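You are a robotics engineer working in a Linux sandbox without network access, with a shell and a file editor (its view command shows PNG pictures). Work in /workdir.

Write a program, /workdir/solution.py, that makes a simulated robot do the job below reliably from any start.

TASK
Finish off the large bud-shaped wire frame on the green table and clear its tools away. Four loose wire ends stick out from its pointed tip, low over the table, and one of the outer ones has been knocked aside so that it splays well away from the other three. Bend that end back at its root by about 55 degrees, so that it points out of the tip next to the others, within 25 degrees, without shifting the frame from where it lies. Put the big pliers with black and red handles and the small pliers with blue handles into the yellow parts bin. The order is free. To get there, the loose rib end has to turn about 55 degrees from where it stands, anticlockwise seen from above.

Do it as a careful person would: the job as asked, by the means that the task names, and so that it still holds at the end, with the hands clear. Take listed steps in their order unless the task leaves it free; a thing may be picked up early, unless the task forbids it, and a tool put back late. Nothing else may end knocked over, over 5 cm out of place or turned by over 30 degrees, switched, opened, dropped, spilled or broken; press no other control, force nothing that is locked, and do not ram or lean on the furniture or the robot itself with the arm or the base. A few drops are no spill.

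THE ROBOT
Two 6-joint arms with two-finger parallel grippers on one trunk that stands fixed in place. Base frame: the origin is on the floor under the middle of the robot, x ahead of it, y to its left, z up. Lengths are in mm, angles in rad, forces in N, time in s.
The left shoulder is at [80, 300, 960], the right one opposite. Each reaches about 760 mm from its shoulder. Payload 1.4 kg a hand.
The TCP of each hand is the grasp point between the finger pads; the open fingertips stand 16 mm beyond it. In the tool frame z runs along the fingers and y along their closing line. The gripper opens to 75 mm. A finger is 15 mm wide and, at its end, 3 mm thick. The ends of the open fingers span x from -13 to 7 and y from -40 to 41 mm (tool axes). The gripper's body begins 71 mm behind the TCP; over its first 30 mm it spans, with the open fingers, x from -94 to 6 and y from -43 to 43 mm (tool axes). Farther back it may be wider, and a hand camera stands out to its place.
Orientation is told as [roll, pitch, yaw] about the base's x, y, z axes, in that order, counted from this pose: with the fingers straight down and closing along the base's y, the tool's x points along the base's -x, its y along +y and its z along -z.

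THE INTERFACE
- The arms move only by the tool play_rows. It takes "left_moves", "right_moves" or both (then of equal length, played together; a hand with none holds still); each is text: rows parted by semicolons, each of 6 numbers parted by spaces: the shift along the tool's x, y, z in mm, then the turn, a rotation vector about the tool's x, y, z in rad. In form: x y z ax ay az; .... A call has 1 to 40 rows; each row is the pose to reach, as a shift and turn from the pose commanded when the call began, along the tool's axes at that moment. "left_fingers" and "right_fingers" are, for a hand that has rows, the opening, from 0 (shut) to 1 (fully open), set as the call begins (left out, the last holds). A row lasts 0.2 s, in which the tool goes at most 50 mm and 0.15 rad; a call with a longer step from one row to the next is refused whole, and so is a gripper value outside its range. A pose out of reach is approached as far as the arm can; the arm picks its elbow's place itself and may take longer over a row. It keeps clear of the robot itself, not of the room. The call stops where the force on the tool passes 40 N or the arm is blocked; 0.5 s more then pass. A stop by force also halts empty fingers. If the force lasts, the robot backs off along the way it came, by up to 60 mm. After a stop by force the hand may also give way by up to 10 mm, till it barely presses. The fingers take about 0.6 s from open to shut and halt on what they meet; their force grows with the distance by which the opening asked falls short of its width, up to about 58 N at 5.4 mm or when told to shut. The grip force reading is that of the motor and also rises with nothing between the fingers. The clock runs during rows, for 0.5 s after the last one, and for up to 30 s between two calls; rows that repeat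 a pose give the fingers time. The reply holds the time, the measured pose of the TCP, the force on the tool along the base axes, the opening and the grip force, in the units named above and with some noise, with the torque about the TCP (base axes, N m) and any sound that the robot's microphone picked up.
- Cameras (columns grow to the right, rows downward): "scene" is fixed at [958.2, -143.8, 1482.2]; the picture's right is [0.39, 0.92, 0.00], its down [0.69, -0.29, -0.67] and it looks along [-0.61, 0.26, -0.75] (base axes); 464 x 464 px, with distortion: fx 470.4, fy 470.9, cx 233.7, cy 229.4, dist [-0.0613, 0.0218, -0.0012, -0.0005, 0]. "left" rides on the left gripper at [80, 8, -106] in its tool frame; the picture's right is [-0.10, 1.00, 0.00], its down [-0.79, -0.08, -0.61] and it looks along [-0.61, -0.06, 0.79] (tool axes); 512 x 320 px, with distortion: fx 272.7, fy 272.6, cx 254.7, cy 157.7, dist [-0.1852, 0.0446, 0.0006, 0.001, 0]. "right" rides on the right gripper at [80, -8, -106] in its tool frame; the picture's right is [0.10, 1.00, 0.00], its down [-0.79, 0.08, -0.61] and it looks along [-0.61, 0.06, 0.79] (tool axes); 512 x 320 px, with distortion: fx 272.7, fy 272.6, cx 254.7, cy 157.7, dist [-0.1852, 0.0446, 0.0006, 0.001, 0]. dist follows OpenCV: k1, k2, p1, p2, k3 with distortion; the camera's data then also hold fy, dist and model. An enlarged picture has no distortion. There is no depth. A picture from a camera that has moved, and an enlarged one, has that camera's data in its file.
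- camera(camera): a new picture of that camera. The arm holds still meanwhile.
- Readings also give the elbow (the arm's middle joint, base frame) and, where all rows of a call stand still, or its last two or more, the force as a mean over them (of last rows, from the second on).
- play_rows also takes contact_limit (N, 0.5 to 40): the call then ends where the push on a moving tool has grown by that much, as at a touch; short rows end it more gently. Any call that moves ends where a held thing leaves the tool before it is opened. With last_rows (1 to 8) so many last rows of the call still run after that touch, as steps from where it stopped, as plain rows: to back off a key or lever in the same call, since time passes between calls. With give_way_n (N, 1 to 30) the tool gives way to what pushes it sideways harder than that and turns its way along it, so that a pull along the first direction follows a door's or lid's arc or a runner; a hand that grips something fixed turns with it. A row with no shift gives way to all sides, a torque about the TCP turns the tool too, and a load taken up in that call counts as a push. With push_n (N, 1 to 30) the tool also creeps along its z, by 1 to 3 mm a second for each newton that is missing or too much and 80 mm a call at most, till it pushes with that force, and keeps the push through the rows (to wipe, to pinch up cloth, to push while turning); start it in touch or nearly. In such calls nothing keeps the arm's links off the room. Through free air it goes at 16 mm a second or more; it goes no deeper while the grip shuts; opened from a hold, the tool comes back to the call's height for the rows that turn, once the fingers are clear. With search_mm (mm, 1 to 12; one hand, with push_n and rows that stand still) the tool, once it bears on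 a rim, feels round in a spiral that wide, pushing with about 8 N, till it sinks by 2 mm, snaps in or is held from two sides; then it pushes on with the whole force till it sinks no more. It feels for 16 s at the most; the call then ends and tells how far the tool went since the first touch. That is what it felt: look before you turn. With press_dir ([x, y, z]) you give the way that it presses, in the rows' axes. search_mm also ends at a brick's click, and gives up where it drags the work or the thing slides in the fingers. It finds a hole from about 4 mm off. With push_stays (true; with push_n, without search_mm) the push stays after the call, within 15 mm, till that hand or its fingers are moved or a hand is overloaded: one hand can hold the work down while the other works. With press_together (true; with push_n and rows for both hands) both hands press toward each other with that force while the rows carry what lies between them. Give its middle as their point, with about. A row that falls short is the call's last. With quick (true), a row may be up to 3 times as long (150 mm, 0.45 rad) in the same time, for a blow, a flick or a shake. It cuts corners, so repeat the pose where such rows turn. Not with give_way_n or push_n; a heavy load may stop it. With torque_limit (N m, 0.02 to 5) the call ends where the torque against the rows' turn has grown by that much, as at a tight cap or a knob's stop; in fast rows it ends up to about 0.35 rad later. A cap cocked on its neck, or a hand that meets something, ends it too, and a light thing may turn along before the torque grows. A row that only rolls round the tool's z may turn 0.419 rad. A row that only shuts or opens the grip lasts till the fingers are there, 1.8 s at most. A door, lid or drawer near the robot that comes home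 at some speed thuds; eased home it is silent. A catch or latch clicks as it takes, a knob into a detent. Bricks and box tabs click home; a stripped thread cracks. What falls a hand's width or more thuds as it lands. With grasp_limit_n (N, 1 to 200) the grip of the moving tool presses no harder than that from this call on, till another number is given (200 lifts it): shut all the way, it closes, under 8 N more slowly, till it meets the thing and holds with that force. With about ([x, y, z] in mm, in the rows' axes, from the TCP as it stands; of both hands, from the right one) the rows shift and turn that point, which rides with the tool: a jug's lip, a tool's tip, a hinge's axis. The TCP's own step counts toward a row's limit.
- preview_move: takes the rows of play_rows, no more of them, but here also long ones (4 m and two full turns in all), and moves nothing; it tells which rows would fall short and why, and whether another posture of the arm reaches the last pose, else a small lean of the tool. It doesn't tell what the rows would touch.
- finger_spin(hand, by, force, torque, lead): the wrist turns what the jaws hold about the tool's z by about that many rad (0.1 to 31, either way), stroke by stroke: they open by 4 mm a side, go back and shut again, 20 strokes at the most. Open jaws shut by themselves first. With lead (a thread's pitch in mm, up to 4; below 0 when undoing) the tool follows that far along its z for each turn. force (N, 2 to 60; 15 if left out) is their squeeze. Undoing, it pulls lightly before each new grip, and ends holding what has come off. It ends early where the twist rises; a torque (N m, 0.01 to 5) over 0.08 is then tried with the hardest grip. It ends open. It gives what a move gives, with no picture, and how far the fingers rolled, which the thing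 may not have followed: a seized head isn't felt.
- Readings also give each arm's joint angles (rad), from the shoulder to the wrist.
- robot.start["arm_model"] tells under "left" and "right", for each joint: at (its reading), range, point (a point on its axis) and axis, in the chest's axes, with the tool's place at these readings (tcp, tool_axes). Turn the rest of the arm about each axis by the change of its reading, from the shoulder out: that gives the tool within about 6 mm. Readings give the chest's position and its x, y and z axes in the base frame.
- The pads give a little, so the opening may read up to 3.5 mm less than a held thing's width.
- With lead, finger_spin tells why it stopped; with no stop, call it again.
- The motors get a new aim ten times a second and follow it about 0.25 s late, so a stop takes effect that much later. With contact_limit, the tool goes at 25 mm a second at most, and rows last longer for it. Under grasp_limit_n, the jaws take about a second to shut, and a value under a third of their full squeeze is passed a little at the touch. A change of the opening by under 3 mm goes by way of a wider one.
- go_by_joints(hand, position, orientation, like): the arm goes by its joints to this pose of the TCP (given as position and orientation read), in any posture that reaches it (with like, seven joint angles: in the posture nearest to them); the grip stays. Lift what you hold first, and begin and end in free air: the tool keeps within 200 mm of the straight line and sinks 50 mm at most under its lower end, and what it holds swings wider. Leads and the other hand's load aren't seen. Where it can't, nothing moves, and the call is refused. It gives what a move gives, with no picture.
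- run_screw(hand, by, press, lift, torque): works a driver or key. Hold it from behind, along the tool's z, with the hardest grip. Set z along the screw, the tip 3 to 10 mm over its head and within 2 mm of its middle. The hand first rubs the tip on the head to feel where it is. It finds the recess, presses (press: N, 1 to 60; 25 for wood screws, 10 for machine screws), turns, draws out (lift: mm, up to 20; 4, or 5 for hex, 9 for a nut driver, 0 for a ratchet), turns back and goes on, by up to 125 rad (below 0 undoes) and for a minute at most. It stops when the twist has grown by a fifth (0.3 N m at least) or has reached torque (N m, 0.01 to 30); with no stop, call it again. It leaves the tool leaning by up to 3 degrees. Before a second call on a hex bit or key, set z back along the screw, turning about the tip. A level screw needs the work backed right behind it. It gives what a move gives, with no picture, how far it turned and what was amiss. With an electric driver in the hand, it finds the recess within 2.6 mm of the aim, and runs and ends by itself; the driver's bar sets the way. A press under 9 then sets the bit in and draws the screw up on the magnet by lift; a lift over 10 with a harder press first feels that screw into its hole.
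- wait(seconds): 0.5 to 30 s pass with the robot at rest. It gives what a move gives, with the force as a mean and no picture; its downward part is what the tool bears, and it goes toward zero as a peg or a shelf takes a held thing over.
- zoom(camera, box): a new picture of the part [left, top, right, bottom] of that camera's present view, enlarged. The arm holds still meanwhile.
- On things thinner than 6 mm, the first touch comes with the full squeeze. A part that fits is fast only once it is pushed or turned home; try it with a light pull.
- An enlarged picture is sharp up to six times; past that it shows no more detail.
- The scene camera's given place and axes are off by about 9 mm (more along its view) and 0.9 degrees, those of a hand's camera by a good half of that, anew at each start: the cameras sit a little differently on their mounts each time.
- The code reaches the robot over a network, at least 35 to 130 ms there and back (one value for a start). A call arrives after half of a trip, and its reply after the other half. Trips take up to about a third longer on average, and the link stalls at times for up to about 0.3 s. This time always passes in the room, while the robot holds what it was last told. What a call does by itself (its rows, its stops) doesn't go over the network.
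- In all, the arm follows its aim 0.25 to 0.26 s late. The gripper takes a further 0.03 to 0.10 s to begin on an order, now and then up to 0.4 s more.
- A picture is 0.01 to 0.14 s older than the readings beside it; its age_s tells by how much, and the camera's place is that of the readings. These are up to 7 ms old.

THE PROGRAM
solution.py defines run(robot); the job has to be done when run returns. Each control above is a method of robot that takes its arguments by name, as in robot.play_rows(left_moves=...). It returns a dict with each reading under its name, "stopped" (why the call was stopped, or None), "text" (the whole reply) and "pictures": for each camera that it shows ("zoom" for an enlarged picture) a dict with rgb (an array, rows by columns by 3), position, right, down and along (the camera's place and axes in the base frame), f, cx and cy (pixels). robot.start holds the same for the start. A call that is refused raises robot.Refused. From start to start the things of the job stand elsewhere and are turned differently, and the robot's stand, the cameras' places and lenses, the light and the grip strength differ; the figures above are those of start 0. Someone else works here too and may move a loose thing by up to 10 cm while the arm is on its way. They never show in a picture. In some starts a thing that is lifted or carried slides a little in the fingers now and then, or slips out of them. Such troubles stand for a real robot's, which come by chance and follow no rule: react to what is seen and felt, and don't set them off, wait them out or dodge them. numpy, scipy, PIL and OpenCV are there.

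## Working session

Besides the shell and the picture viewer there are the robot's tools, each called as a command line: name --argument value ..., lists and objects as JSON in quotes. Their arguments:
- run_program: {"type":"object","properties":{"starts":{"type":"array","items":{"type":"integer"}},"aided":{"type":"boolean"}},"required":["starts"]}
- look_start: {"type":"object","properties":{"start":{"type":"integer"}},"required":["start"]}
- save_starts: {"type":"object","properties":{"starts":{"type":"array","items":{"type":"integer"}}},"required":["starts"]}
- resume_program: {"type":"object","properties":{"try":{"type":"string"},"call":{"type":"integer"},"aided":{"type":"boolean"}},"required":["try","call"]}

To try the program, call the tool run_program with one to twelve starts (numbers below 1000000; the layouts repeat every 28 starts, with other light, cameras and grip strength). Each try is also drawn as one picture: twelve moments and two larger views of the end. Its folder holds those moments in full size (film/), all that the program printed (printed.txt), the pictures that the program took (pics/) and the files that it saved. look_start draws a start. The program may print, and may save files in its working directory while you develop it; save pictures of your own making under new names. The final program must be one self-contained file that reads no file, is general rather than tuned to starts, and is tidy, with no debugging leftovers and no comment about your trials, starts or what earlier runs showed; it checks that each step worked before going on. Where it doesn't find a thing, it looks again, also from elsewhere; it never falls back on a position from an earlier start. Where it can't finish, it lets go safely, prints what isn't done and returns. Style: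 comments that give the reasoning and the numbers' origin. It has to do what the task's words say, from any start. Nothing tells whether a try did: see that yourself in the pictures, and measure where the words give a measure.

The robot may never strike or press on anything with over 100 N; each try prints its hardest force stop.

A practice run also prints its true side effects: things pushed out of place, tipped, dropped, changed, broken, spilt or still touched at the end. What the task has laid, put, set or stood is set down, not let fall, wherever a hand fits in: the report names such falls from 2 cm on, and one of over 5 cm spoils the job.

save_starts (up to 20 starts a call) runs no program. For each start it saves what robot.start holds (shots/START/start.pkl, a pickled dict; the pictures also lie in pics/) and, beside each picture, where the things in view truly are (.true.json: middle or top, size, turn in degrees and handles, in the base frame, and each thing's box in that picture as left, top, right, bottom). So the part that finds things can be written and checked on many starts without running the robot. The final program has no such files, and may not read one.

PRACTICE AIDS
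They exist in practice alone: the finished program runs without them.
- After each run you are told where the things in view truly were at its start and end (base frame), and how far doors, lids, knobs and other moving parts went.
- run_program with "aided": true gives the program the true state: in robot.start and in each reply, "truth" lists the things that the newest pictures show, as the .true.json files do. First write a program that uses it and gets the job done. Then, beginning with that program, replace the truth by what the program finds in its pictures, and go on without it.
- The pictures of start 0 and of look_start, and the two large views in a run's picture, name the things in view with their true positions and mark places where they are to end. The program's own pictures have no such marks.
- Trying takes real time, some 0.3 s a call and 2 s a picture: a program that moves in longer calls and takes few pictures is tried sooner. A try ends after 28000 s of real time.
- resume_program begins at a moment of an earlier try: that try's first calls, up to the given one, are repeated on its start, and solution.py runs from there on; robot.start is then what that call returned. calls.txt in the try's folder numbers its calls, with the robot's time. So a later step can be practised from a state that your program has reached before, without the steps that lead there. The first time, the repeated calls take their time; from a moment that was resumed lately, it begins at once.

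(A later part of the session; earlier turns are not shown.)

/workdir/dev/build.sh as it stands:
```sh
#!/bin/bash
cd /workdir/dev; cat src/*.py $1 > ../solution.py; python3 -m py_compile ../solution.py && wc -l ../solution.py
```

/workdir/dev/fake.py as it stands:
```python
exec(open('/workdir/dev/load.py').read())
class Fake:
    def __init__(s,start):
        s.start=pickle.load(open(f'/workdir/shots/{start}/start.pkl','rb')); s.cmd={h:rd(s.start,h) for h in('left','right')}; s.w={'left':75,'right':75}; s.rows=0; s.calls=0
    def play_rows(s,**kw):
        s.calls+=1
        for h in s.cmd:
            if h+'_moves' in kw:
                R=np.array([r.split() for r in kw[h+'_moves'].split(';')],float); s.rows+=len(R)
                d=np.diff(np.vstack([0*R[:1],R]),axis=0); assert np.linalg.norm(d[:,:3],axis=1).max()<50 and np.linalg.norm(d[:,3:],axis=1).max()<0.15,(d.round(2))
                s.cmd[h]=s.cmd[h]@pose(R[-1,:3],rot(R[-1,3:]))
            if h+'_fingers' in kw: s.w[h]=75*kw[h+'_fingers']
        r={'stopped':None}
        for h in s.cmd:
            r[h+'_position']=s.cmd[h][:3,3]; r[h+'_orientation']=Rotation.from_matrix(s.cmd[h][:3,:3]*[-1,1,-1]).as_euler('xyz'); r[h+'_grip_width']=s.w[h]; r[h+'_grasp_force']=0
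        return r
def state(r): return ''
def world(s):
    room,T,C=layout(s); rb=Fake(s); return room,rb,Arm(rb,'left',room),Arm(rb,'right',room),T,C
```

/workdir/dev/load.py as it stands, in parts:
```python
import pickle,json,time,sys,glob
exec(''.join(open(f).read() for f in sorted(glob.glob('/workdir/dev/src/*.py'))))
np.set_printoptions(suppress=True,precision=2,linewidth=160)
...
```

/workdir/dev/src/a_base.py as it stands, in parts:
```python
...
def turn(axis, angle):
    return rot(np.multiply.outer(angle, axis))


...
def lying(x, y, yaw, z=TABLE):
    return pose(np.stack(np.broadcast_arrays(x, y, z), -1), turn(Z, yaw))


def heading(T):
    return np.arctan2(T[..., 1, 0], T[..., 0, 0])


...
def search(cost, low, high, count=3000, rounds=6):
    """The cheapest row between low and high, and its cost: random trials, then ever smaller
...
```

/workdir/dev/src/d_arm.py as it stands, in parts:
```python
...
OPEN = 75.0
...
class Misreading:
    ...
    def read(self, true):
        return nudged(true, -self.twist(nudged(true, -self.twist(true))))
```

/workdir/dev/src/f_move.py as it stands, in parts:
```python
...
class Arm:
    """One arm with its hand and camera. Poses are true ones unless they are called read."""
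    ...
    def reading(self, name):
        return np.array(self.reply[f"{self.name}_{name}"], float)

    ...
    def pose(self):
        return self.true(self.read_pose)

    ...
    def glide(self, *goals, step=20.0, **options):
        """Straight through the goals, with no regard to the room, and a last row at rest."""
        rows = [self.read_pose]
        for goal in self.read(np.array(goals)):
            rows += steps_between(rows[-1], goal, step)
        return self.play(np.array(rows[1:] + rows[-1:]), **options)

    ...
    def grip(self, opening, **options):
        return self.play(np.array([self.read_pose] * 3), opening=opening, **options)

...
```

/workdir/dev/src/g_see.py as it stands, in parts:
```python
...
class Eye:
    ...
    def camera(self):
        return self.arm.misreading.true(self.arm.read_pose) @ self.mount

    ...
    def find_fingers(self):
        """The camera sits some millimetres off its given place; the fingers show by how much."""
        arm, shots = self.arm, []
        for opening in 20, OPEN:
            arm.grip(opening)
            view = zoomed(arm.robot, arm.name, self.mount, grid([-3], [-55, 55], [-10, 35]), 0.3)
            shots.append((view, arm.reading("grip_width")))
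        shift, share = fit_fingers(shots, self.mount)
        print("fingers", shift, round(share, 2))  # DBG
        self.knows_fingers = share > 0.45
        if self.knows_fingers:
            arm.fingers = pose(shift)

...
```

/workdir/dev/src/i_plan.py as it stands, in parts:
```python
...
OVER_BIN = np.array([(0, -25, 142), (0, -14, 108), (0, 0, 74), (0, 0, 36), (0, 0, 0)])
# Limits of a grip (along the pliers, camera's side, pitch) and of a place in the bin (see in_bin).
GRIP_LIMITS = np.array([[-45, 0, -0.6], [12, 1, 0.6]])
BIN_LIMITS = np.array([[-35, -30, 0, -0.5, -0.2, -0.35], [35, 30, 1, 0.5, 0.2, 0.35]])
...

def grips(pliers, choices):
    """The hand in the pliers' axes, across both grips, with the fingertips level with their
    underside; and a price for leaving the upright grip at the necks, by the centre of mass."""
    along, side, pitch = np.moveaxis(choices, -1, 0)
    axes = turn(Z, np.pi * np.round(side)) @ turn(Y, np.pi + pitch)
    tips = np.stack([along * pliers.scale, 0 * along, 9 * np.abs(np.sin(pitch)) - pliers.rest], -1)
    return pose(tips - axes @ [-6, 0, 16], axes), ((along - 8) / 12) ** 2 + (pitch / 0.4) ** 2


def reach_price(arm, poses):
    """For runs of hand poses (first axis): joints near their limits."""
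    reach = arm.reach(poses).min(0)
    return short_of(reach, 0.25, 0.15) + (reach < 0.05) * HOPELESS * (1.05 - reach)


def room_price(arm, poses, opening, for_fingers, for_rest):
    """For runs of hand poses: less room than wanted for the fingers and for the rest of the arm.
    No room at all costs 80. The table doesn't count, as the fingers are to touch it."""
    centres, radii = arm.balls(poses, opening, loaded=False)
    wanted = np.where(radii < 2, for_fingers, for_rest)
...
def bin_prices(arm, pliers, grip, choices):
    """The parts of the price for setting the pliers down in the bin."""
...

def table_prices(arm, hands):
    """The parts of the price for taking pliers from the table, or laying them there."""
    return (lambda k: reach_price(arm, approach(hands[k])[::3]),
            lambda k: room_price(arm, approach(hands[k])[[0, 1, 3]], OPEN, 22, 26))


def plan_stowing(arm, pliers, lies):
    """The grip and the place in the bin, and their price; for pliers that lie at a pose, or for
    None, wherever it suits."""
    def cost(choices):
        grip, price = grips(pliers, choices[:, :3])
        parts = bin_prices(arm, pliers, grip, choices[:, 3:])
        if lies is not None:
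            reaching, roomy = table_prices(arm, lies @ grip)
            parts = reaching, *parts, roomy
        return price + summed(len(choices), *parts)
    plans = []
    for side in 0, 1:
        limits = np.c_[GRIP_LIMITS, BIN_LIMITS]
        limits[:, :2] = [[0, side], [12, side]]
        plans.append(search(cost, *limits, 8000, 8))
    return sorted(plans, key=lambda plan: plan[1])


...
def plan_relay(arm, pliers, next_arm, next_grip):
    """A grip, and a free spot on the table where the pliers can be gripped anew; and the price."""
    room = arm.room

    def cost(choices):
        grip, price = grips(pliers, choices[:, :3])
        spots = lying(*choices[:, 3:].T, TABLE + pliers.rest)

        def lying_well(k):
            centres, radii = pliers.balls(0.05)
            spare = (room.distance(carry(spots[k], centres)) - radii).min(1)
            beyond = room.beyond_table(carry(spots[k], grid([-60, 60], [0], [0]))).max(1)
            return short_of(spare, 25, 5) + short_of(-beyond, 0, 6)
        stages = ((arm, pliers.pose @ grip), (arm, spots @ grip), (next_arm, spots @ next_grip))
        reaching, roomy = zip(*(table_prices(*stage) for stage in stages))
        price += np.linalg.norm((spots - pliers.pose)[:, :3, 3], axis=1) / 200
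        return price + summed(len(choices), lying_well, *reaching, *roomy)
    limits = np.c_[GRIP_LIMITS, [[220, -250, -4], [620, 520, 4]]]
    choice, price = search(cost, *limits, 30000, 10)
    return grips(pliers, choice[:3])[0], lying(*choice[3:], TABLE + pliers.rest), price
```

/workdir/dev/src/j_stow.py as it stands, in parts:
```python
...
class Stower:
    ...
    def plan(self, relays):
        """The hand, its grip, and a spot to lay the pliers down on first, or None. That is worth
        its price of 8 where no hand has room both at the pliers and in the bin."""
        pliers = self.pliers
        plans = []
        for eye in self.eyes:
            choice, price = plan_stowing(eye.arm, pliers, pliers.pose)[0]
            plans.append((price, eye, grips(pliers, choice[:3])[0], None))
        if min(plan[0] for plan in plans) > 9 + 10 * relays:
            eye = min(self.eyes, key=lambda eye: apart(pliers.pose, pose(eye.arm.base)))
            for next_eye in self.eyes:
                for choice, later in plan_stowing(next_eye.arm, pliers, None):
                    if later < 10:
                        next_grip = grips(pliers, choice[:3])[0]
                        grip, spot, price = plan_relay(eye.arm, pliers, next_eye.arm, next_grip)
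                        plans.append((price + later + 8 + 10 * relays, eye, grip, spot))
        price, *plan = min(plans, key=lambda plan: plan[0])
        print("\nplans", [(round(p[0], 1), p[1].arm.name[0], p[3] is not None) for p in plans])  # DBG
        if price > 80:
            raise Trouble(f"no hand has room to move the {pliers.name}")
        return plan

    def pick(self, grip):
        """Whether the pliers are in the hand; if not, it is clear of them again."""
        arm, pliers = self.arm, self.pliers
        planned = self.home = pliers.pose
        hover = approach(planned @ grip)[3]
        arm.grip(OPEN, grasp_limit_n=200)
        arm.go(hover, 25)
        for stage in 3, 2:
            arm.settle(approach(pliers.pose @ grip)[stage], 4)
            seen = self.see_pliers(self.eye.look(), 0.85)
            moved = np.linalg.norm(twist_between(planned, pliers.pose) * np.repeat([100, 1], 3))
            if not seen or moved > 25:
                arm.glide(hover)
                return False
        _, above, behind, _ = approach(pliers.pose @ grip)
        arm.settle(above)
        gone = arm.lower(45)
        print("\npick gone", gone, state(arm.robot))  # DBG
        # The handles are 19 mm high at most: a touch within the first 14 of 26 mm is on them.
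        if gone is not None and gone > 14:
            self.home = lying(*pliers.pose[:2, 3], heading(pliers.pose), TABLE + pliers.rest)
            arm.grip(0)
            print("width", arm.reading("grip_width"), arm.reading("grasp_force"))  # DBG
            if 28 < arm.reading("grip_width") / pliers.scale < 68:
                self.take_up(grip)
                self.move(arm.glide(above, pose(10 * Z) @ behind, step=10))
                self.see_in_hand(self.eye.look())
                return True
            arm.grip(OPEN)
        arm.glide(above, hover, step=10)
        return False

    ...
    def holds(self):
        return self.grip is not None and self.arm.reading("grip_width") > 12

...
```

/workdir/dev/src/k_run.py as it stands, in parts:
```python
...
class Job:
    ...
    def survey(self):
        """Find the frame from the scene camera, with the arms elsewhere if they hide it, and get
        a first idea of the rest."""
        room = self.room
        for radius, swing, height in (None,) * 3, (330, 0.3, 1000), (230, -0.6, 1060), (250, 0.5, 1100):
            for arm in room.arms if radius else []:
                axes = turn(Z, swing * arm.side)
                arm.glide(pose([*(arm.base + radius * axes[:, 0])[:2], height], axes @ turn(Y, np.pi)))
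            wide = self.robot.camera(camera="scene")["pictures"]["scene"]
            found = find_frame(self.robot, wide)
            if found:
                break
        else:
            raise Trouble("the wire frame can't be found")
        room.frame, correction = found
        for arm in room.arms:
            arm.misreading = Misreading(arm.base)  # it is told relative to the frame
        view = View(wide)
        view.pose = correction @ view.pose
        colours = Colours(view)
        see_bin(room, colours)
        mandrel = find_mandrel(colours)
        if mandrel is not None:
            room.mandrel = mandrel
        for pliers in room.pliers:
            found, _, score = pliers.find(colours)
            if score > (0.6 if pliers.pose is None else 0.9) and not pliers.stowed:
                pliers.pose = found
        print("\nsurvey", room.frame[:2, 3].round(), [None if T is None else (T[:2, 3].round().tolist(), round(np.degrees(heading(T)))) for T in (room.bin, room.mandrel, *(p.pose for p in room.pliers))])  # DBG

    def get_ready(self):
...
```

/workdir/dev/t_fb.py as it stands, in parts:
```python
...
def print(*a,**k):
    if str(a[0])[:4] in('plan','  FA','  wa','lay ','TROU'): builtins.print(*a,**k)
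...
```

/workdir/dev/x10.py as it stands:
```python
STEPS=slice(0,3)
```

View /workdir/viz/a.png

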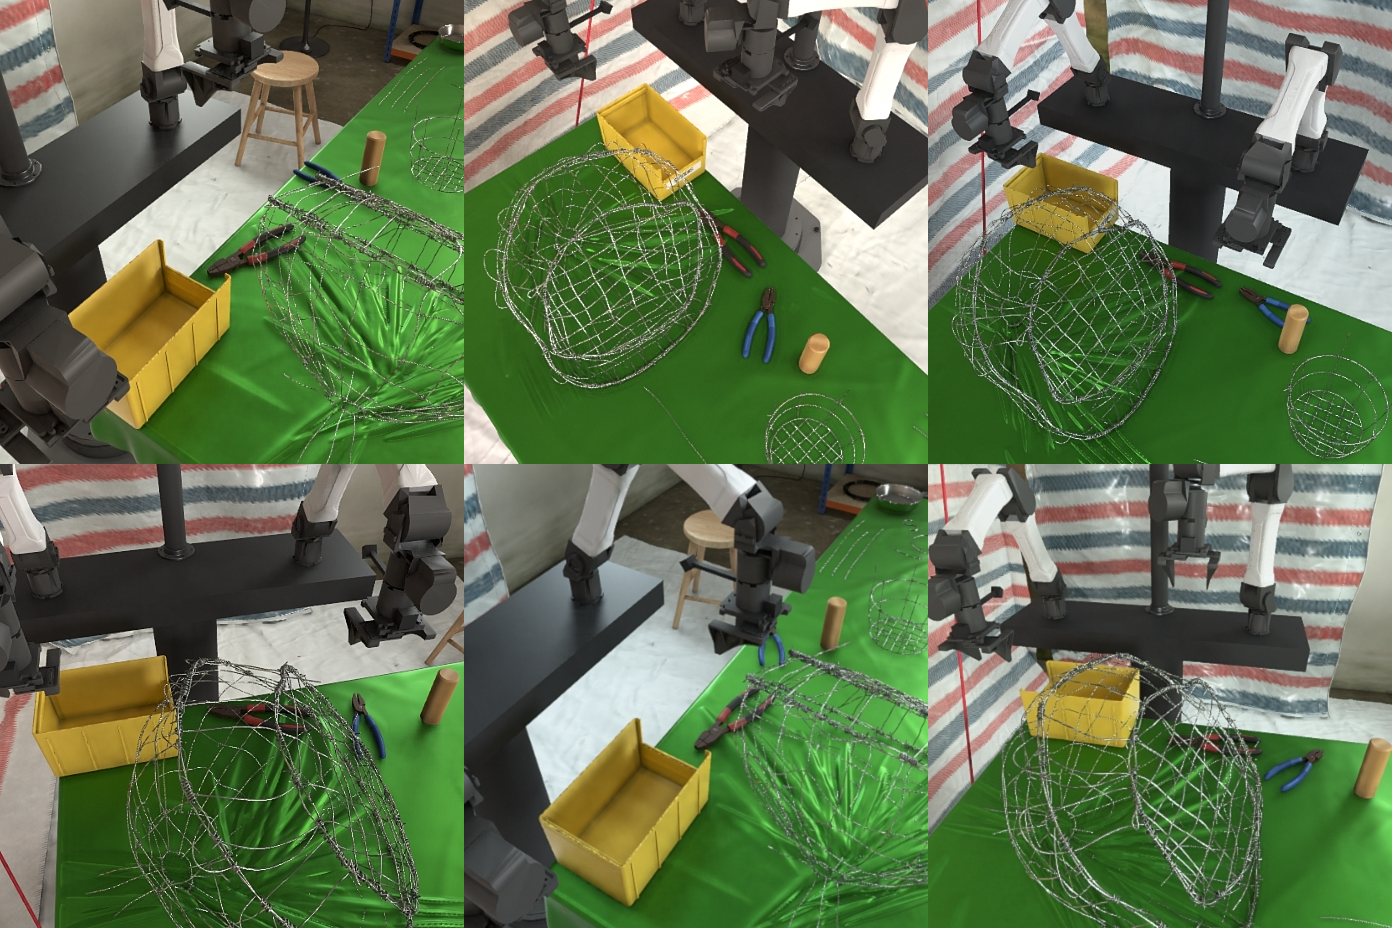

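```bash
cd /workdir; python3 - <<'E'
def sub(f,a,b):
    p='dev/src/'+f; s=open(p).read(); assert s.count(a)==1,(f,a,s.count(a)); open(p,'w').write(s.replace(a,b))
s=open('dev/src/i_plan.py').read()
a=s.index('def grips('); b=s.index('def reach_price')
s=s[:a]+'''def grips(pliers, choices):
    """The hand in the pliers' axes, with the fingertips level with their underside, and a price.
    Best is an upright hand across both handles at their necks, by the centre of mass. Where that
    has no room, it takes one handle alone, at the bow."""
    along, side, pitch, handle = np.moveaxis(choices, -1, 0)
    handle = np.round(handle)
    axes = turn(Z, np.pi * np.round(side)) @ turn(Y, np.pi + pitch)
    tips = np.stack([np.where(handle, -42, along) * pliers.scale, 23 * handle * pliers.scale,
                     9 * np.abs(np.sin(pitch)) - pliers.rest], -1)
    price = np.where(handle, 3, ((along - 8) / 12) ** 2) + (pitch / 0.4) ** 2
    return pose(tips - axes @ [-6, 0, 16], axes), price


def opening_for(grip):
    """About 10 mm to spare on either side of one handle, or of both."""
    return np.where(np.abs(grip[..., 1, 3]) > 10, 35, OPEN)


'''+s[b:]
open('dev/src/i_plan.py','w').write(s)
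sub('i_plan.py','''# Limits of a grip (along the pliers, camera's side, pitch) and of a place in the bin (see in_bin).
GRIP_LIMITS = np.array([[-45, 0, -0.6], [12, 1, 0.6]])''','''# Limits of a grip (along the pliers, the camera's side, pitch, handle) and of a place in the bin.
GRIP_LIMITS = np.array([[0, 0, -0.6, -1.4], [12, 1, 0.6, 1.4]])''')
sub('i_plan.py','''def table_prices(arm, hands):
    """The parts of the price for taking pliers from the table, or laying them there."""
''','''def table_prices(arm, lies, grip):
    """The parts of the price for taking pliers from the table, or laying them there."""
    hands = lies @ grip
    openings = np.broadcast_to(opening_for(grip), len(hands))
''')
sub('i_plan.py','[[0, 1, 3]], OPEN, 22, 26))','[[0, 1, 3]], openings[k], 22, 26))')
sub('i_plan.py','''        grip, price = grips(pliers, choices[:, :3])
        parts = bin_prices(arm, pliers, grip, choices[:, 3:])''','''        grip, price = grips(pliers, choices[:, :4])
        parts = bin_prices(arm, pliers, grip, choices[:, 4:])''')
sub('i_plan.py','table_prices(arm, lies @ grip)','table_prices(arm, lies, grip)')
sub('i_plan.py','''        limits[:, :2] = [[0, side], [12, side]]
        plans.append(search(cost, *limits, 8000, 8))
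''','''        limits[:, [1, 3]] = side, 0
        choice, price = search(cost, *limits, 8000, 8)
        plans.append((grips(pliers, choice[:4])[0], price))
''')
sub('i_plan.py','''    """The grip and the place in the bin, and their price; for pliers that lie at a pose, or for
    None, wherever it suits."""''','''    """For the camera on either side, the cheaper first: a grip on both handles with which the
    pliers can be set in the bin, and its price. They lie at a pose, or for None, where it suits."""''')
sub('i_plan.py','''        grip, price = grips(pliers, choices[:, :3])
        spots = lying(*choices[:, 3:].T''','''        grip, price = grips(pliers, choices[:, :4])
        spots = lying(*choices[:, 4:].T''')
sub('i_plan.py','((arm, pliers.pose @ grip), (arm, spots @ grip), (next_arm, spots @ next_grip))','(arm, pliers.pose, grip), (arm, spots, grip), (next_arm, spots, next_grip)')
sub('i_plan.py','grips(pliers, choice[:3])[0], lying(*choice[3:]','grips(pliers, choice[:4])[0], lying(*choice[4:]')
sub('j_stow.py','''            choice, price = plan_stowing(eye.arm, pliers, pliers.pose)[0]
            plans.append((price, eye, grips(pliers, choice[:3])[0], None))''','''            grip, price = plan_stowing(eye.arm, pliers, pliers.pose)[0]
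            plans.append((price, eye, grip, None))''')
sub('j_stow.py','''                for choice, later in plan_stowing(next_eye.arm, pliers, None):
                    if later < 10:
                        next_grip = grips(pliers, choice[:3])[0]
''','''                for next_grip, later in plan_stowing(next_eye.arm, pliers, None):
                    if later < 10:
''')
sub('j_stow.py','''        arm.grip(OPEN, grasp_limit_n=200)
''','''        opening = float(opening_for(grip))
        arm.grip(opening, grasp_limit_n=200)
''')
sub('j_stow.py','''            if 28 < arm.reading("grip_width") / pliers.scale < 68:
''','''            # One handle is 15 mm wide and both are about 52, on the big pair.
            if 0.55 < arm.reading("grip_width") / pliers.scale / (52 if opening == OPEN else 15) < 1.35:
''')
sub('j_stow.py','''            arm.grip(OPEN)
        arm.glide(above, hover''','''            arm.grip(opening)
        arm.glide(above, hover''')
sub('j_stow.py','''self.arm.reading("grip_width") > 12''','''self.arm.reading("grip_width") > 5''')
E
cat > dev/t_pp.py <<'E'
exec(open('/workdir/dev/fake.py').read())
def gs(g): return 'x%.0f y%.0f f%d p%.0f'%(g[0,3],g[1,3],g[0,0]>0,np.degrees(np.arcsin(g[2,0])))
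for s in map(int,sys.argv[1:]):
    room,rb,L,R,T,C=world(s)
    for p in room.pliers:
        room.target=p; o='%2d %-4s'%(s,p.name); t0=time.time(); best=1e9
        for arm in(L,R):
            g,price=plan_stowing(arm,p,p.pose)[0]; best=min(best,price)
            o+=' | %s %5.1f '%(arm.name[0],price)+(gs(g) if price<80 else '')
        if best>9:
            for arm in(L,R):
                for c,price in plan_stowing(arm,p,None):
                    if price<10:
                        g,spot,pr=plan_relay(L,p,arm,c); o+='\n      relay %s %.1f+%.1f %s %s %.0f %.0fs'%(arm.name[0],price,pr,gs(g),spot[:2,3].round(),np.degrees(heading(spot)),time.time()-t0)
        print(o,flush=True); p.pose=None
E
(OMP_NUM_THREADS=1 timeout 280 python3 dev/t_pp.py 2 5 10 > /tmp/a.txt 2>&1 &  OMP_NUM_THREADS=1 timeout 280 python3 dev/t_pp.py 11 22 27 > /tmp/b.txt 2>&1; wait); cat /tmp/a.txt /tmp/b.txt
```

```text
 2 big  | l  31.9 x17 y-0 f1 p-3 | r 1061.4 
      relay r 0.1+37.3 x12 y-0 f1 p-3 [338.  97.] -126 8s
      relay r 0.4+9.6 x-41 y23 f1 p18 [398. 112.] 21 10s
 2 blue | l  10.9 x21 y-0 f1 p-21 | r 1061.4 
      relay r 0.0+25.2 x-29 y-18 f1 p6 [357.  99.] -135 8s
      relay r 0.1+28.0 x-27 y18 f1 p-4 [371. 104.] 30 9s
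 5 big  | l 100.5  | r 100.7 
      relay l 1.2+3.2 x-36 y-23 f1 p0 [391. 143.] 65 7s
      relay l 3.0+3.1 x-48 y-23 f0 p-0 [395. 146.] -108 11s
      relay r 0.1+3.4 x-48 y-23 f0 p0 [386.  67.] -67 18s
      relay r 0.5+4.3 x-33 y-23 f1 p-10 [366.  58.] 96 20s
 5 blue | l   2.3 x23 y-0 f1 p-34 | r 1061.4 
10 big  | l  96.1  | r 101.4 
      relay l 1.3+3.3 x5 y0 f0 p15 [386.  59.] 79 6s
      relay l 3.3+2.9 x1 y0 f0 p19 [394. 105.] -113 9s
      relay r 0.1+4.5 x-49 y-23 f0 p-3 [391.  56.] -98 15s
      relay r 0.3+11.4 x7 y-0 f0 p14 [364.  48.] 67 17s
10 blue | l   1.0 x18 y-0 f1 p-22 | r 1061.4 
11 big  | l  20.9 x10 y0 f0 p23 | r 1061.4 
      relay l 0.1+3.1 x-48 y-23 f0 p0 [417. 264.] -95 9s
      relay l 0.4+3.1 x-48 y-23 f0 p0 [418. 260.] -101 12s
      relay r 0.9+90.7 x2 y-0 f0 p-6 [391. 156.] -6 16s
      relay r 1.6+100.4 x-30 y-23 f1 p-25 [418. -39.] 90 17s
11 blue | l   0.0 x13 y-0 f1 p-1 | r 1061.4 
22 big  | l  98.2  | r 128.6 
      relay l 0.1+10.2 x-34 y-23 f1 p-7 [348. 166.] 66 10s
      relay l 0.2+4.0 x-34 y-23 f1 p-8 [354. 160.] -111 14s
      relay r 0.2+45.3 x-51 y-23 f0 p-10 [362. 109.] -33 19s
      relay r 0.5+76.1 x-29 y-23 f1 p-30 [345. 106.] 173 21s
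22 blue | l   0.0 x13 y-0 f1 p-1 | r 1061.4 
27 big  | l  12.4 x-1 y0 f0 p6 | r 111.7 
      relay l 0.2+0.6 x8 y-0 f0 p16 [345. 199.] 76 10s
      relay l 0.3+0.6 x9 y-0 f0 p15 [346. 199.] 83 14s
      relay r 0.2+27.0 x-28 y-23 f1 p-34 [335.  95.] 171 19s
      relay r 0.3+9.6 x-50 y-23 f0 p-9 [344. 117.] -39 22s
27 blue | l 104.3  | r 1061.4 
      relay l 0.0+7.0 x-37 y-18 f0 p10 [375. 406.] -89 6s
      relay l 0.0+6.9 x-37 y-18 f0 p10 [419. 432.] -41 9s
      relay r 0.1+23.8 x-37 y-18 f0 p10 [341. 124.] -39 13s
      relay r 0.2+20.9 x-35 y-18 f0 p16 [333. 153.] -62 15s
```

```bash
cd /workdir; python3 - <<'E'
def sub(f,a,b):
    p='dev/src/'+f; s=open(p).read(); assert s.count(a)==1,(f,a,s.count(a)); open(p,'w').write(s.replace(a,b))
sub('k_run.py','''                pliers.pose = found
''','''                pliers.pose = found
                pliers.seen_at += [found[:3, 3]] * (score > 0.9)
''')
E
sed -i 's/\[found\[:3, 3\]\] \* (score > 0.9)/[found[:3, 3]] if score > 0.9 else []/' dev/src/k_run.py
cat > dev/xlib.py <<'E'


np.set_printoptions(suppress=True,precision=1,linewidth=200)
def state(robot):
    if 'truth' not in robot.start: return ''
    out={}; T={}
    for t in robot.camera(camera=CAM[0]).get('truth',[]):
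        T[t['name']]=t
        if 'loose' in t['name'] and abs(t['now'])>1.5: out[t['name'][14:]]=(round(55-t['now'],1),*map(int,t['pivot'])) if t['name']=='loose rib end' else t['now']
    for n,k in(('combination pliers',12.5),('small blue pliers',10),('parts bin',0)):
        if n in T and not BEND[0]:
            t=T[n]; a=np.radians(t['yaw']); c=np.array(t['centre'])+k*np.array([-np.sin(a),np.cos(a),0]); out[n[:4]]=(*map(int,c),int(t['yaw']),int(t['tilt']))
    return out
CAM=['left']; BEND=[0]
_play=Arm.play
def _p(self,*a,**o):
    CAM[0]=self.name; return _play(self,*a,**o)
Arm.play=_p
_bend=Job.bend
def _b(self):
    BEND[0]=1; return _bend(self)
Job.bend=_b
# keep the tool's reply short: the log goes to a file
import builtins
_log=open('log.txt','w')
def print(*a,**o):
    builtins.print(*a,**o,file=_log,flush=True)
    if str(a[0]).startswith(('Trouble','NOT')): builtins.print(*a,**o)
E
dev/build.sh "xlib.py x10.py"
```

```text
1979 ../solution.py
```

run_program --starts '[1,5,22]' --aided true

```text
start 1: the program ran to its end; ended at 500 s after 251 calls; force stops 0; side effects: none; picture: runs/024_start1/film.png
truly, at the start (base frame, mm): combination pliers middle [411.0, 172.0, 728.0], turned -104.0 degrees; scrap tray top [418.0, -160.0, 724.0], turned 1.0 degrees; small blue pliers middle [505.0, 388.0, 727.0], turned -165.0 degrees; parts bin middle [418.0, -160.0, 782.0], turned 1.0 degrees; pliers handle middle [439.0, 179.0, 728.0], turned to 1.0 degrees (shut 0.0, open 32.0); pliers handle middle [521.0, 366.0, 726.0], turned to 6.0 degrees (shut 0.0, open 32.0); thick wooden mandrel middle [540.0, 480.0, 780.0], turned -180.0 degrees; upright wire end tip middle [583.0, 579.0, 876.0], turned to -0.0 degrees (shut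 0.0, open 178.0); upright wire end middle middle [585.0, 580.0, 849.0], turned to -0.0 degrees (shut 0.0, open 178.0); upright wire end tip middle [691.0, 513.0, 879.0], turned to -0.0 degrees (shut 0.0, open 178.0); large wire frame middle [736.0, 84.0, 870.0], turned -180.0 degrees; red lamp cord middle [148.0, -549.0, 1093.0]; small started wire frame middle [670.0, 600.0, 770.0], turned 180.0 degrees
truly, at the end (base frame, mm): loose rib end middle [728.0, -79.0, 756.0], turned to -7.0 degrees (shut 0.0, open 178.0); combination pliers middle [412.0, -153.0, 732.0], turned -89.0 degrees; scrap tray top [418.0, -160.0, 724.0], turned 1.0 degrees; small blue pliers middle [413.0, -173.0, 747.0], turned -89.0 degrees; thick wooden mandrel middle [540.0, 480.0, 780.0], turned -180.0 degrees; red lamp cord middle [148.0, -549.0, 1093.0]; parts bin middle [418.0, -160.0, 782.0], turned 1.0 degrees; pliers handle middle [432.0, -161.0, 747.0], turned to -0.0 degrees (shut 0.0, open 32.0); pliers handle middle [436.0, -138.0, 732.0], turned to 0.1 degrees (shut 0.0, open 32.0); small started wire frame middle [670.0, 600.0, 770.0], turned 180.0 degrees
truly, parts that move: pliers handle turns from 0 (shut) to 32 (open) degrees: 1 at the start, 1 to 1 on the way, 1 at the end; pliers handle turns from 0 (shut) to 32 (open) degrees: 6 at the start, 6 to 6 on the way, 6 at the end; upright wire end tip turns from 0 (shut) to 178 (open) degrees: -0 at the start, -0 to -0 on the way, -0 at the end; upright wire end middle turns from 0 (shut) to 178 (open) degrees: -0 at the start, -0 to -0 on the way, -0 at the end; upright wire end tip turns from 0 (shut) to 178 (open) degrees: -0 at the start, -0 to -0 on the way, -0 at the end; raised wire end middle turns from 0 (shut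) to 178 (open) degrees: 0 at the start, 0 to 0 on the way, 0 at the end; raised wire end tip turns from 0 (shut) to 178 (open) degrees: -0 at the start, -0 to -0 on the way, -0 at the end; loose rib end tip turns from 0 (shut) to 178 (open) degrees: -0 at the start, -0.1 to -0 on the way, -0.1 at the end

start 5: the program ran to its end; ended at 962 s after 468 calls; force stops 0; side effects: none; picture: runs/024_start5/film.png
truly, at the start (base frame, mm): combination pliers middle [410.0, 141.0, 728.0], turned -94.0 degrees; scrap tray top [394.0, -190.0, 724.0], turned -180.0 degrees; small blue pliers middle [403.0, 369.0, 727.0], turned -98.0 degrees; parts bin middle [394.0, -190.0, 782.0], turned -180.0 degrees; pliers handle middle [429.0, 375.0, 726.0], turned to 6.0 degrees (shut 0.0, open 32.0); thick wooden mandrel middle [484.0, 430.0, 780.0], turned -180.0 degrees; pliers handle middle [437.0, 153.0, 728.0], turned to 1.0 degrees (shut 0.0, open 32.0); upright wire end tip middle [527.0, 529.0, 876.0], turned to -0.0 degrees (shut 0.0, open 178.0); upright wire end middle middle [529.0, 530.0, 849.0], turned to -0.0 degrees (shut 0.0, open 178.0); upright wire end middle [530.0, 530.0, 827.0], turned to -0.0 degrees (shut 0.0, open 178.0); small started wire frame middle [614.0, 550.0, 770.0], turned 180.0 degrees; large wire frame middle [680.0, 34.0, 870.0], turned -180.0 degrees; upright wire end middle middle [699.0, 570.0, 852.0], turned to 0.0 degrees (shut 0.0, open 178.0); red lamp cord middle [148.0, -599.0, 1093.0]
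truly, at the end (base frame, mm): loose rib end middle [671.0, -128.0, 757.0], turned to 3.5 degrees (shut 0.0, open 178.0); combination pliers middle [385.0, -207.0, 732.0], turned -89.0 degrees; scrap tray top [393.0, -200.0, 724.0], turned 180.0 degrees; small blue pliers middle [409.0, -209.0, 747.0], turned 91.0 degrees; thick wooden mandrel middle [493.0, 426.0, 780.0], turned -177.0 degrees; red lamp cord middle [148.0, -599.0, 1093.0]; parts bin middle [393.0, -200.0, 782.0], turned 180.0 degrees; pliers handle middle [390.0, -221.0, 745.0], turned to 0.0 degrees (shut 0.0, open 32.0); pliers handle middle [410.0, -192.0, 732.0], turned to 0.4 degrees (shut 0.0, open 32.0); small started wire frame middle [614.0, 550.0, 770.0], turned 180.0 degrees; loose rib end tip middle [652.0, -178.0, 759.0], turned to -1.9 degrees (shut 0.0, open 178.0)
truly, parts that move: pliers handle turns from 0 (shut) to 32 (open) degrees: 6 at the start, 6 to 6 on the way, 6 at the end; pliers handle turns from 0 (shut) to 32 (open) degrees: 1 at the start, 1 to 1 on the way, 1 at the end; upright wire end tip turns from 0 (shut) to 178 (open) degrees: -0 at the start, -0 to -0 on the way, -0 at the end; upright wire end middle turns from 0 (shut) to 178 (open) degrees: -0 at the start, -0 to -0 on the way, -0 at the end; upright wire end turns from 0 (shut) to 178 (open) degrees: -0 at the start, -0 to -0 on the way, -0 at the end; upright wire end middle turns from 0 (shut) to 178 (open) degrees: 0 at the start, 0 to 0 on the way, 0 at the end; straight wire end tip turns from 0 (shut) to 178 (open) degrees: -0 at the start, -0 to -0 on the way, -0 at the end; straight wire end middle turns from 0 (shut) to 178 (open) degrees: -0 at the start, -0 to -0 on the way, -0 at the end
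Trouble: the left hand was stopped: stopped in row 4 (left hand): the held thing left the tool; the commanded pose is now the measured one.

start 22: the program ran to its end; ended at 1129 s after 641 calls; force stops 0; side effects: scrap tray was pushed out of place; picture: runs/024_start22/film.png
truly, at the start (base frame, mm): combination pliers middle [381.0, 218.0, 728.0], turned -92.0 degrees; scrap tray top [370.0, -80.0, 724.0], turned -180.0 degrees; small blue pliers middle [464.0, 425.0, 727.0], turned -142.0 degrees; parts bin middle [370.0, -80.0, 782.0], turned -180.0 degrees; pliers handle middle [407.0, 231.0, 728.0], turned to 1.0 degrees (shut 0.0, open 32.0)
truly, at the end (base frame, mm): combination pliers middle [360.0, 181.0, 728.0], turned 178.0 degrees; scrap tray top [535.0, -220.0, 10.0], turned 97.0 degrees; small blue pliers middle [464.0, 425.0, 727.0], turned -142.0 degrees; thick wooden mandrel middle [460.0, 540.0, 780.0], turned -180.0 degrees; pliers handle middle [487.0, 411.0, 726.0], turned to 6.0 degrees (shut 0.0, open 32.0); red lamp cord middle [98.0, -599.0, 1093.0]; pliers handle middle [373.0, 156.0, 728.0], turned to 0.0 degrees (shut 0.0, open 32.0); large wire frame middle [657.0, 157.0, 870.0], turned 177.0 degrees; small started wire frame middle [590.0, 660.0, 770.0], turned 180.0 degrees
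truly, parts that move: pliers handle turns from 0 (shut) to 32 (open) degrees: 1 at the start, -0 to 1 on the way, -0 at the end; raised wire end middle turns from 0 (shut) to 178 (open) degrees: 0 at the start, 0 to 0 on the way, 0 at the end; raised wire end tip turns from 0 (shut) to 178 (open) degrees: -0 at the start, -0 to -0 on the way, -0 at the end; loose rib end tip turns from 0 (shut) to 178 (open) degrees: -0 at the start, -0 to -0 on the way, -0 at the end; loose rib end tip turns from 0 (shut) to 178 (open) degrees: -0 at the start, -0 to -0 on the way, -0 at the end; loose rib end tip turns from 0 (shut) to 178 (open) degrees: -0 at the start, -0 to -0 on the way, -0 at the end; loose rib end middle turns from 0 (shut) to 178 (open) degrees: -0 at the start, -0 to -0 on the way, -0 at the end; loose rib end middle turns from 0 (shut) to 178 (open) degrees: -0 at the start, -0 to -0 on the way, -0 at the end
Trouble: the big pliers can't be found.
Trouble: the big pliers can't be found.
Trouble: the big pliers can't be found.
Trouble: the right hand was stopped: stopped in row 8 (right hand): the held thing left the tool; the commanded pose is now the measured one.
NOT DONE: The big pliers are not in the bin.
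Trouble: the parts bin can't be found.
Trouble: the parts bin can't be found.
Trouble: the parts bin can't be found.
Trouble: the parts bin can't be found.
NOT DONE: The blue pliers are not in the bin.
Trouble: the parts bin can't be found.
Trouble: the parts bin can't be found.
Trouble: the parts bin can't be found.
Trouble: the parts bin can't be found.
NOT DONE: The wire end is not bent back.
```

```bash
cd /workdir; cat runs/024_start1/log.txt | sed 's/np.float64//g' | cut -c1-420
```

```text
scene share 0.42
bin 0.077 0.107 mandrel 0.047 
survey [738.  82.] [([423.0, -170.0], 1), ([545.0, 468.0], -33), ([425.0, 160.0], -104), ([510.0, 369.0], -167)]
reg 0.36 [-1, -7, 2, -12, -8, -5] chi 11 fingers [-2.  -5.7  8.2] 0.71
reg 0.34 [0, 0, 0, -4, -5, -2] chi 5 reg 0.43 [-2, 1, 4, 4, -16, -2] chi 5 fingers [-3.6  2.9  2.2] 0.82
reg 0.33 [-1, 1, 0, 5, -1, 1] chi 2 reg 0.42 [0, -1, 0, 1, 0, 1] chi 3 bin 0.061 0.139 reg 0.31 [0, 0, 0, 3, 1, 2] chi 4 see 1.93 [ 2.  2. -5.] [427. 162. 723.] mandrel 0.065 
plans [((98.3), 'l', False), ((1.2), 'r', False)]
see 1.62 [-6. 10.  4.] [422. 171. 728.] mandrel 0.008 see 1.44 [-3.  2.  2.] [419. 173. 729.] mandrel 0.077   low 14.3 [-1.1 -2.   0.2] None  low 3.7 [-5.1 -6.5  1.6] None  low 6.1 [-5.1 -5.9  0.7] None  low 0.7 [-7.5 -9.4  3.2] None
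pick gone 24.808395719335522 {'comb': (423, 168, 728, -104, 0), 'smal': (507, 378, 727, -165, 0), 'part': (418, -160, 782, 1, 0)}
width 52.5 58.8
in hand 1.22 [-1.5  4.6 -0.6 -0.7 -0.7 -5.5] 52.5 {'comb': (408, 149, 756, -104, 3), 'smal': (507, 378, 727, -165, 0), 'part': (418, -160, 782, 1, 0)}
placing 0.0 [-1.  4. 14.]
in hand 1.27 [ -2.2 -19.1   1.7   4.6  -1.1  -4.7] 52.5 {'comb': (429, -191, 881, -89, 3), 'smal': (507, 378, 727, -165, 0), 'part': (418, -160, 782, 1, 0)}
bin 0.012 0.013 hover [ 19.1  -2.   -2.4 -10.1   4.2   0.9] believed [  6.3 -32.7 149.5]
placing 0.0 [-0.  4. 14.]
in hand 1.29 [ 1.  -3.  -0.   5.2 -0.5  0.5] 52.5 {'comb': (423, -184, 883, -90, 13), 'smal': (507, 378, 727, -165, 0), 'part': (418, -160, 782, 1, 0)}
bin 0.026 0.066 hover [ 3.   1.2  0.6  0.1  4.8 -0.6] believed [  0.9 -28.8 154.3]
  d [-2 -1 -2]  d [-1 -1  0]  d [ 1 -1  1]  d [ 0 -1  1]  d [ 2 -1  2]  d [0 0 1]  low 9.0 [-1.   0.2  1.1] None  low 7.9 [ 1.  -1.2 -0.8] None  low 7.1 [ 0.5 -1.4 -1.1] None  low 9.1 [-5.  -0.3 -0.6] None  low 9.3 [-1.9 -0.6 -0.8] None  low 0.6 [-5.8 -2.1  4.5] None
above the floor [ 0.8  0.9 -8.1] {'comb': (424, -152, 735, -91, 4), 'smal': (507, 378, 727, -165, 0), 'part': (418, -160, 782, 1, 0)}
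see 0.77 [ 0. 18. 11.] reg 0.33 [0, -1, 0, 6, -1, 3] chi 6 see 2.18 [  9.  10. -18.] [ 423. -147.  710.] mandrel 0.083 reg 0.28 [0, 0, 0, -4, -2, 0] chi 6 see 1.96 [ 1.  1. -3.] [511. 371. 727.] mandrel 0.089 
plans [((102.8), 'l', False), ((1061.4), 'r', False), ((17.0), 'l', True), ((20.1), 'l', True)]
see 1.72 [7. 0. 2.] [518. 371. 729.] mandrel 0.068 see 1.69 [ 2. -0. -1.] [520. 370. 728.] mandrel 0.047   low 5.3 [-0.5  0.4  2. ] None  low 9.6 [-5.3 -1.1  0.8] None  low 10.2 [ 4.   1.4 -0.5] None  low 4.7 [-1.9  0.   4.9] None  low 0.1 [-5.   0.2  8.4] None
pick gone 29.833463116699704 {'comb': (424, -153, 732, -90, 0), 'smal': (507, 378, 727, -165, 0), 'part': (418, -160, 782, 1, 0)}
width 12.0 58.7
in hand 1.26 [ -4.3 -18.3   5.1   0.3  -1.4  -7. ] 12.0 {'comb': (424, -153, 732, -90, 0), 'smal': (497, 374, 764, -161, 0), 'part': (418, -160, 782, 1, 0)}
  low 10.6 [-1.5  0.1  0.7] None  low 5.3 [-0.2  0.6  2.7] None  low 4.1 [0.1 0.  2.8] None  low 7.0 [-0.6  0.2  1.7] None  low 5.3 [0.4 0.7 2.9] None  low 3.8 [-0.5  1.8  3.6] None  low 2.2 [-4.   2.4  6. ] None
laid 38.35010025147528 {'comb': (424, -153, 732, -90, 0), 'smal': (406, 50, 727, -169, 1), 'part': (418, -160, 782, 1, 0)}
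see 1.51 [-13.   1.  22.] [410.  36. 734.] 
plans [((102.0), 'l', False), ((1.2), 'r', False)]
see 1.87 [  6.  10. -14.] [415.  47. 720.] see 1.88 [-4.  1.  5.] [411.  48. 725.]   low 5.4 [-0.1 -1.3  1.3] None  low 7.4 [-3.8 -5.   2.8] None  low 3.2 [-0.6 -1.7  3. ] None  low 11.9 [-0.2 -0.5  2.7] None  low 0.6 [-6.9 -5.8  4.4] None
pick gone 28.521161409922343 {'comb': (424, -153, 732, -90, 0), 'smal': (406, 50, 727, -169, 0), 'part': (418, -160, 782, 1, 0)}
width 40.5 59.0
in hand 1.73 [-0.   3.8 -1.8 -6.1 -0.4 -5.1] 40.5 {'comb': (424, -153, 732, -90, 0), 'smal': (410, 48, 768, -173, 0), 'part': (418, -160, 782, 1, 0)}
placing 0.0 [-0. -4. 12.]
in hand 1.62 [-1.5  0.1 -0.3 -0.7 -0.6 -1.8] 40.1 {'comb': (424, -153, 732, -90, 0), 'smal': (412, -188, 882, -88, 3), 'part': (418, -160, 782, 1, 0)}
bin 0.019 0.095 hover [-0.1 -1.5 -0.6  7.6 -8.5  0.9] believed [ -9.3 -22.1 152.4]
  d [ 1  2 -1]  d [1 0 0]  d [1 0 1]  d [2 1 2]  d [3 1 3]  d [2 1 2]  low 9.8 [0.1 0.6 1.3] None  low 9.4 [-2.4 -2.3  0.6] None  low 7.0 [-1.4 -0.9  1. ] None  low 3.2 [-2.6 -0.2  5.1] None  low 0.3 [-1.8 -1.1  6.5] None
above the floor [-1.6 -1.   3.8] {'comb': (424, -152, 732, -89, 0), 'smal': (422, -172, 747, -89, 0), 'part': (418, -160, 782, 1, 0)}
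see 2.06 [ 3. -4.  9.] [ 424. -178.  745.] mandrel 0.000 reg 0.54 [0, 0, 0, -3, 1, 2] chi 2 reg 0.57 [-1, 0, 0, -4, 10, 3] chi 7 shape [-0.7 -0.9  1.9] [1.8 5.1]
reg 0.37 [0, 0, 0, -2, 8, 3] chi 4 reg 0.38 [0, 0, 0, -4, 4, 3] chi 4 reg 0.41 [0, 0, 0, -1, 2, 1] chi 1 held 5.5 19.8 [-1.3  0.5  0.1]
plan 31 deg price 3.1 [26. 24.  9.] [41.1  6.5  0.3  0.6]
reg 0.40 [0, 0, 1, -3, 2, 0] chi 5 reg 0.32 [-1, 1, 0, 2, 0, 2] chi 6 shape [-2.7 -4.3  2.2] [1.8 4.7 0.9 0.8]
 in [-2.9  0.2 -3.8] {'': (0.0, 731, -71, 756)}
    [ 5. -9.  2.] {'': (0.3, 731, -71, 756)}
    [ 5. -6. -1.] {'': (7.4, 730, -72, 756)}
    [ 1. -2. -2.] {'': (14.9, 731, -72, 756)}
    [-0. -4. -5.] {'': (18.0, 731, -71, 756)}
    [-2. -2. -4.] {'': (20.9, 731, -71, 756)}
    [-3. -1. -4.] {'': (22.9, 731, -72, 756)}
   back 6.1 7.1   back 6.2 7.1   back 4.4 7.1   back 2.5 7.1   out [ 1.5 -0.2  5.1]
reg 0.54 [0, 0, 0, 3, -4, -1] chi 16 reg 0.52 [0, 0, 0, 3, -2, 0] chi 5 shape [22.5 -3.6  1.6] [4.7 1.7]
end {}
plan 34 deg price 3.1 [16. 15. 21.] [0.  9.3 0.7 0.9]
reg 0.40 [0, -1, 1, 10, 4, -5] chi 4 reg 0.33 [0, 0, 0, 1, -2, -1] chi 10 shape [23.  -0.3  2.2] [4.1 2.6 0.7 0.8]
 in [-2.2 -0.9 -4.1] {'': (23.3, 730, -72, 756)}
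    [ 5. -9.  1.] {'': (24.5, 730, -71, 756)}
    [ 4. -4.  2.] {'': (34.3, 730, -71, 756)}
    [ 5. -3.  1.] {'': (42.4, 731, -71, 756)}
    [1. 0. 3.] {'': (52.7, 731, -70, 756)}
   back 7.0 5.7   back 15.8 5.7   back 5.5 5.7   back 3.4 5.7   out [ 0.2 -1.1 -1.7]
reg 0.53 [0, 0, 0, -1, -1, 0] chi 3 reg 0.59 [0, 0, 0, -1, 3, 1] chi 4 shape [61.  -0.3  2.3] [7.7 4.9]
end {'': (62.0, 731, -70, 756)}
```

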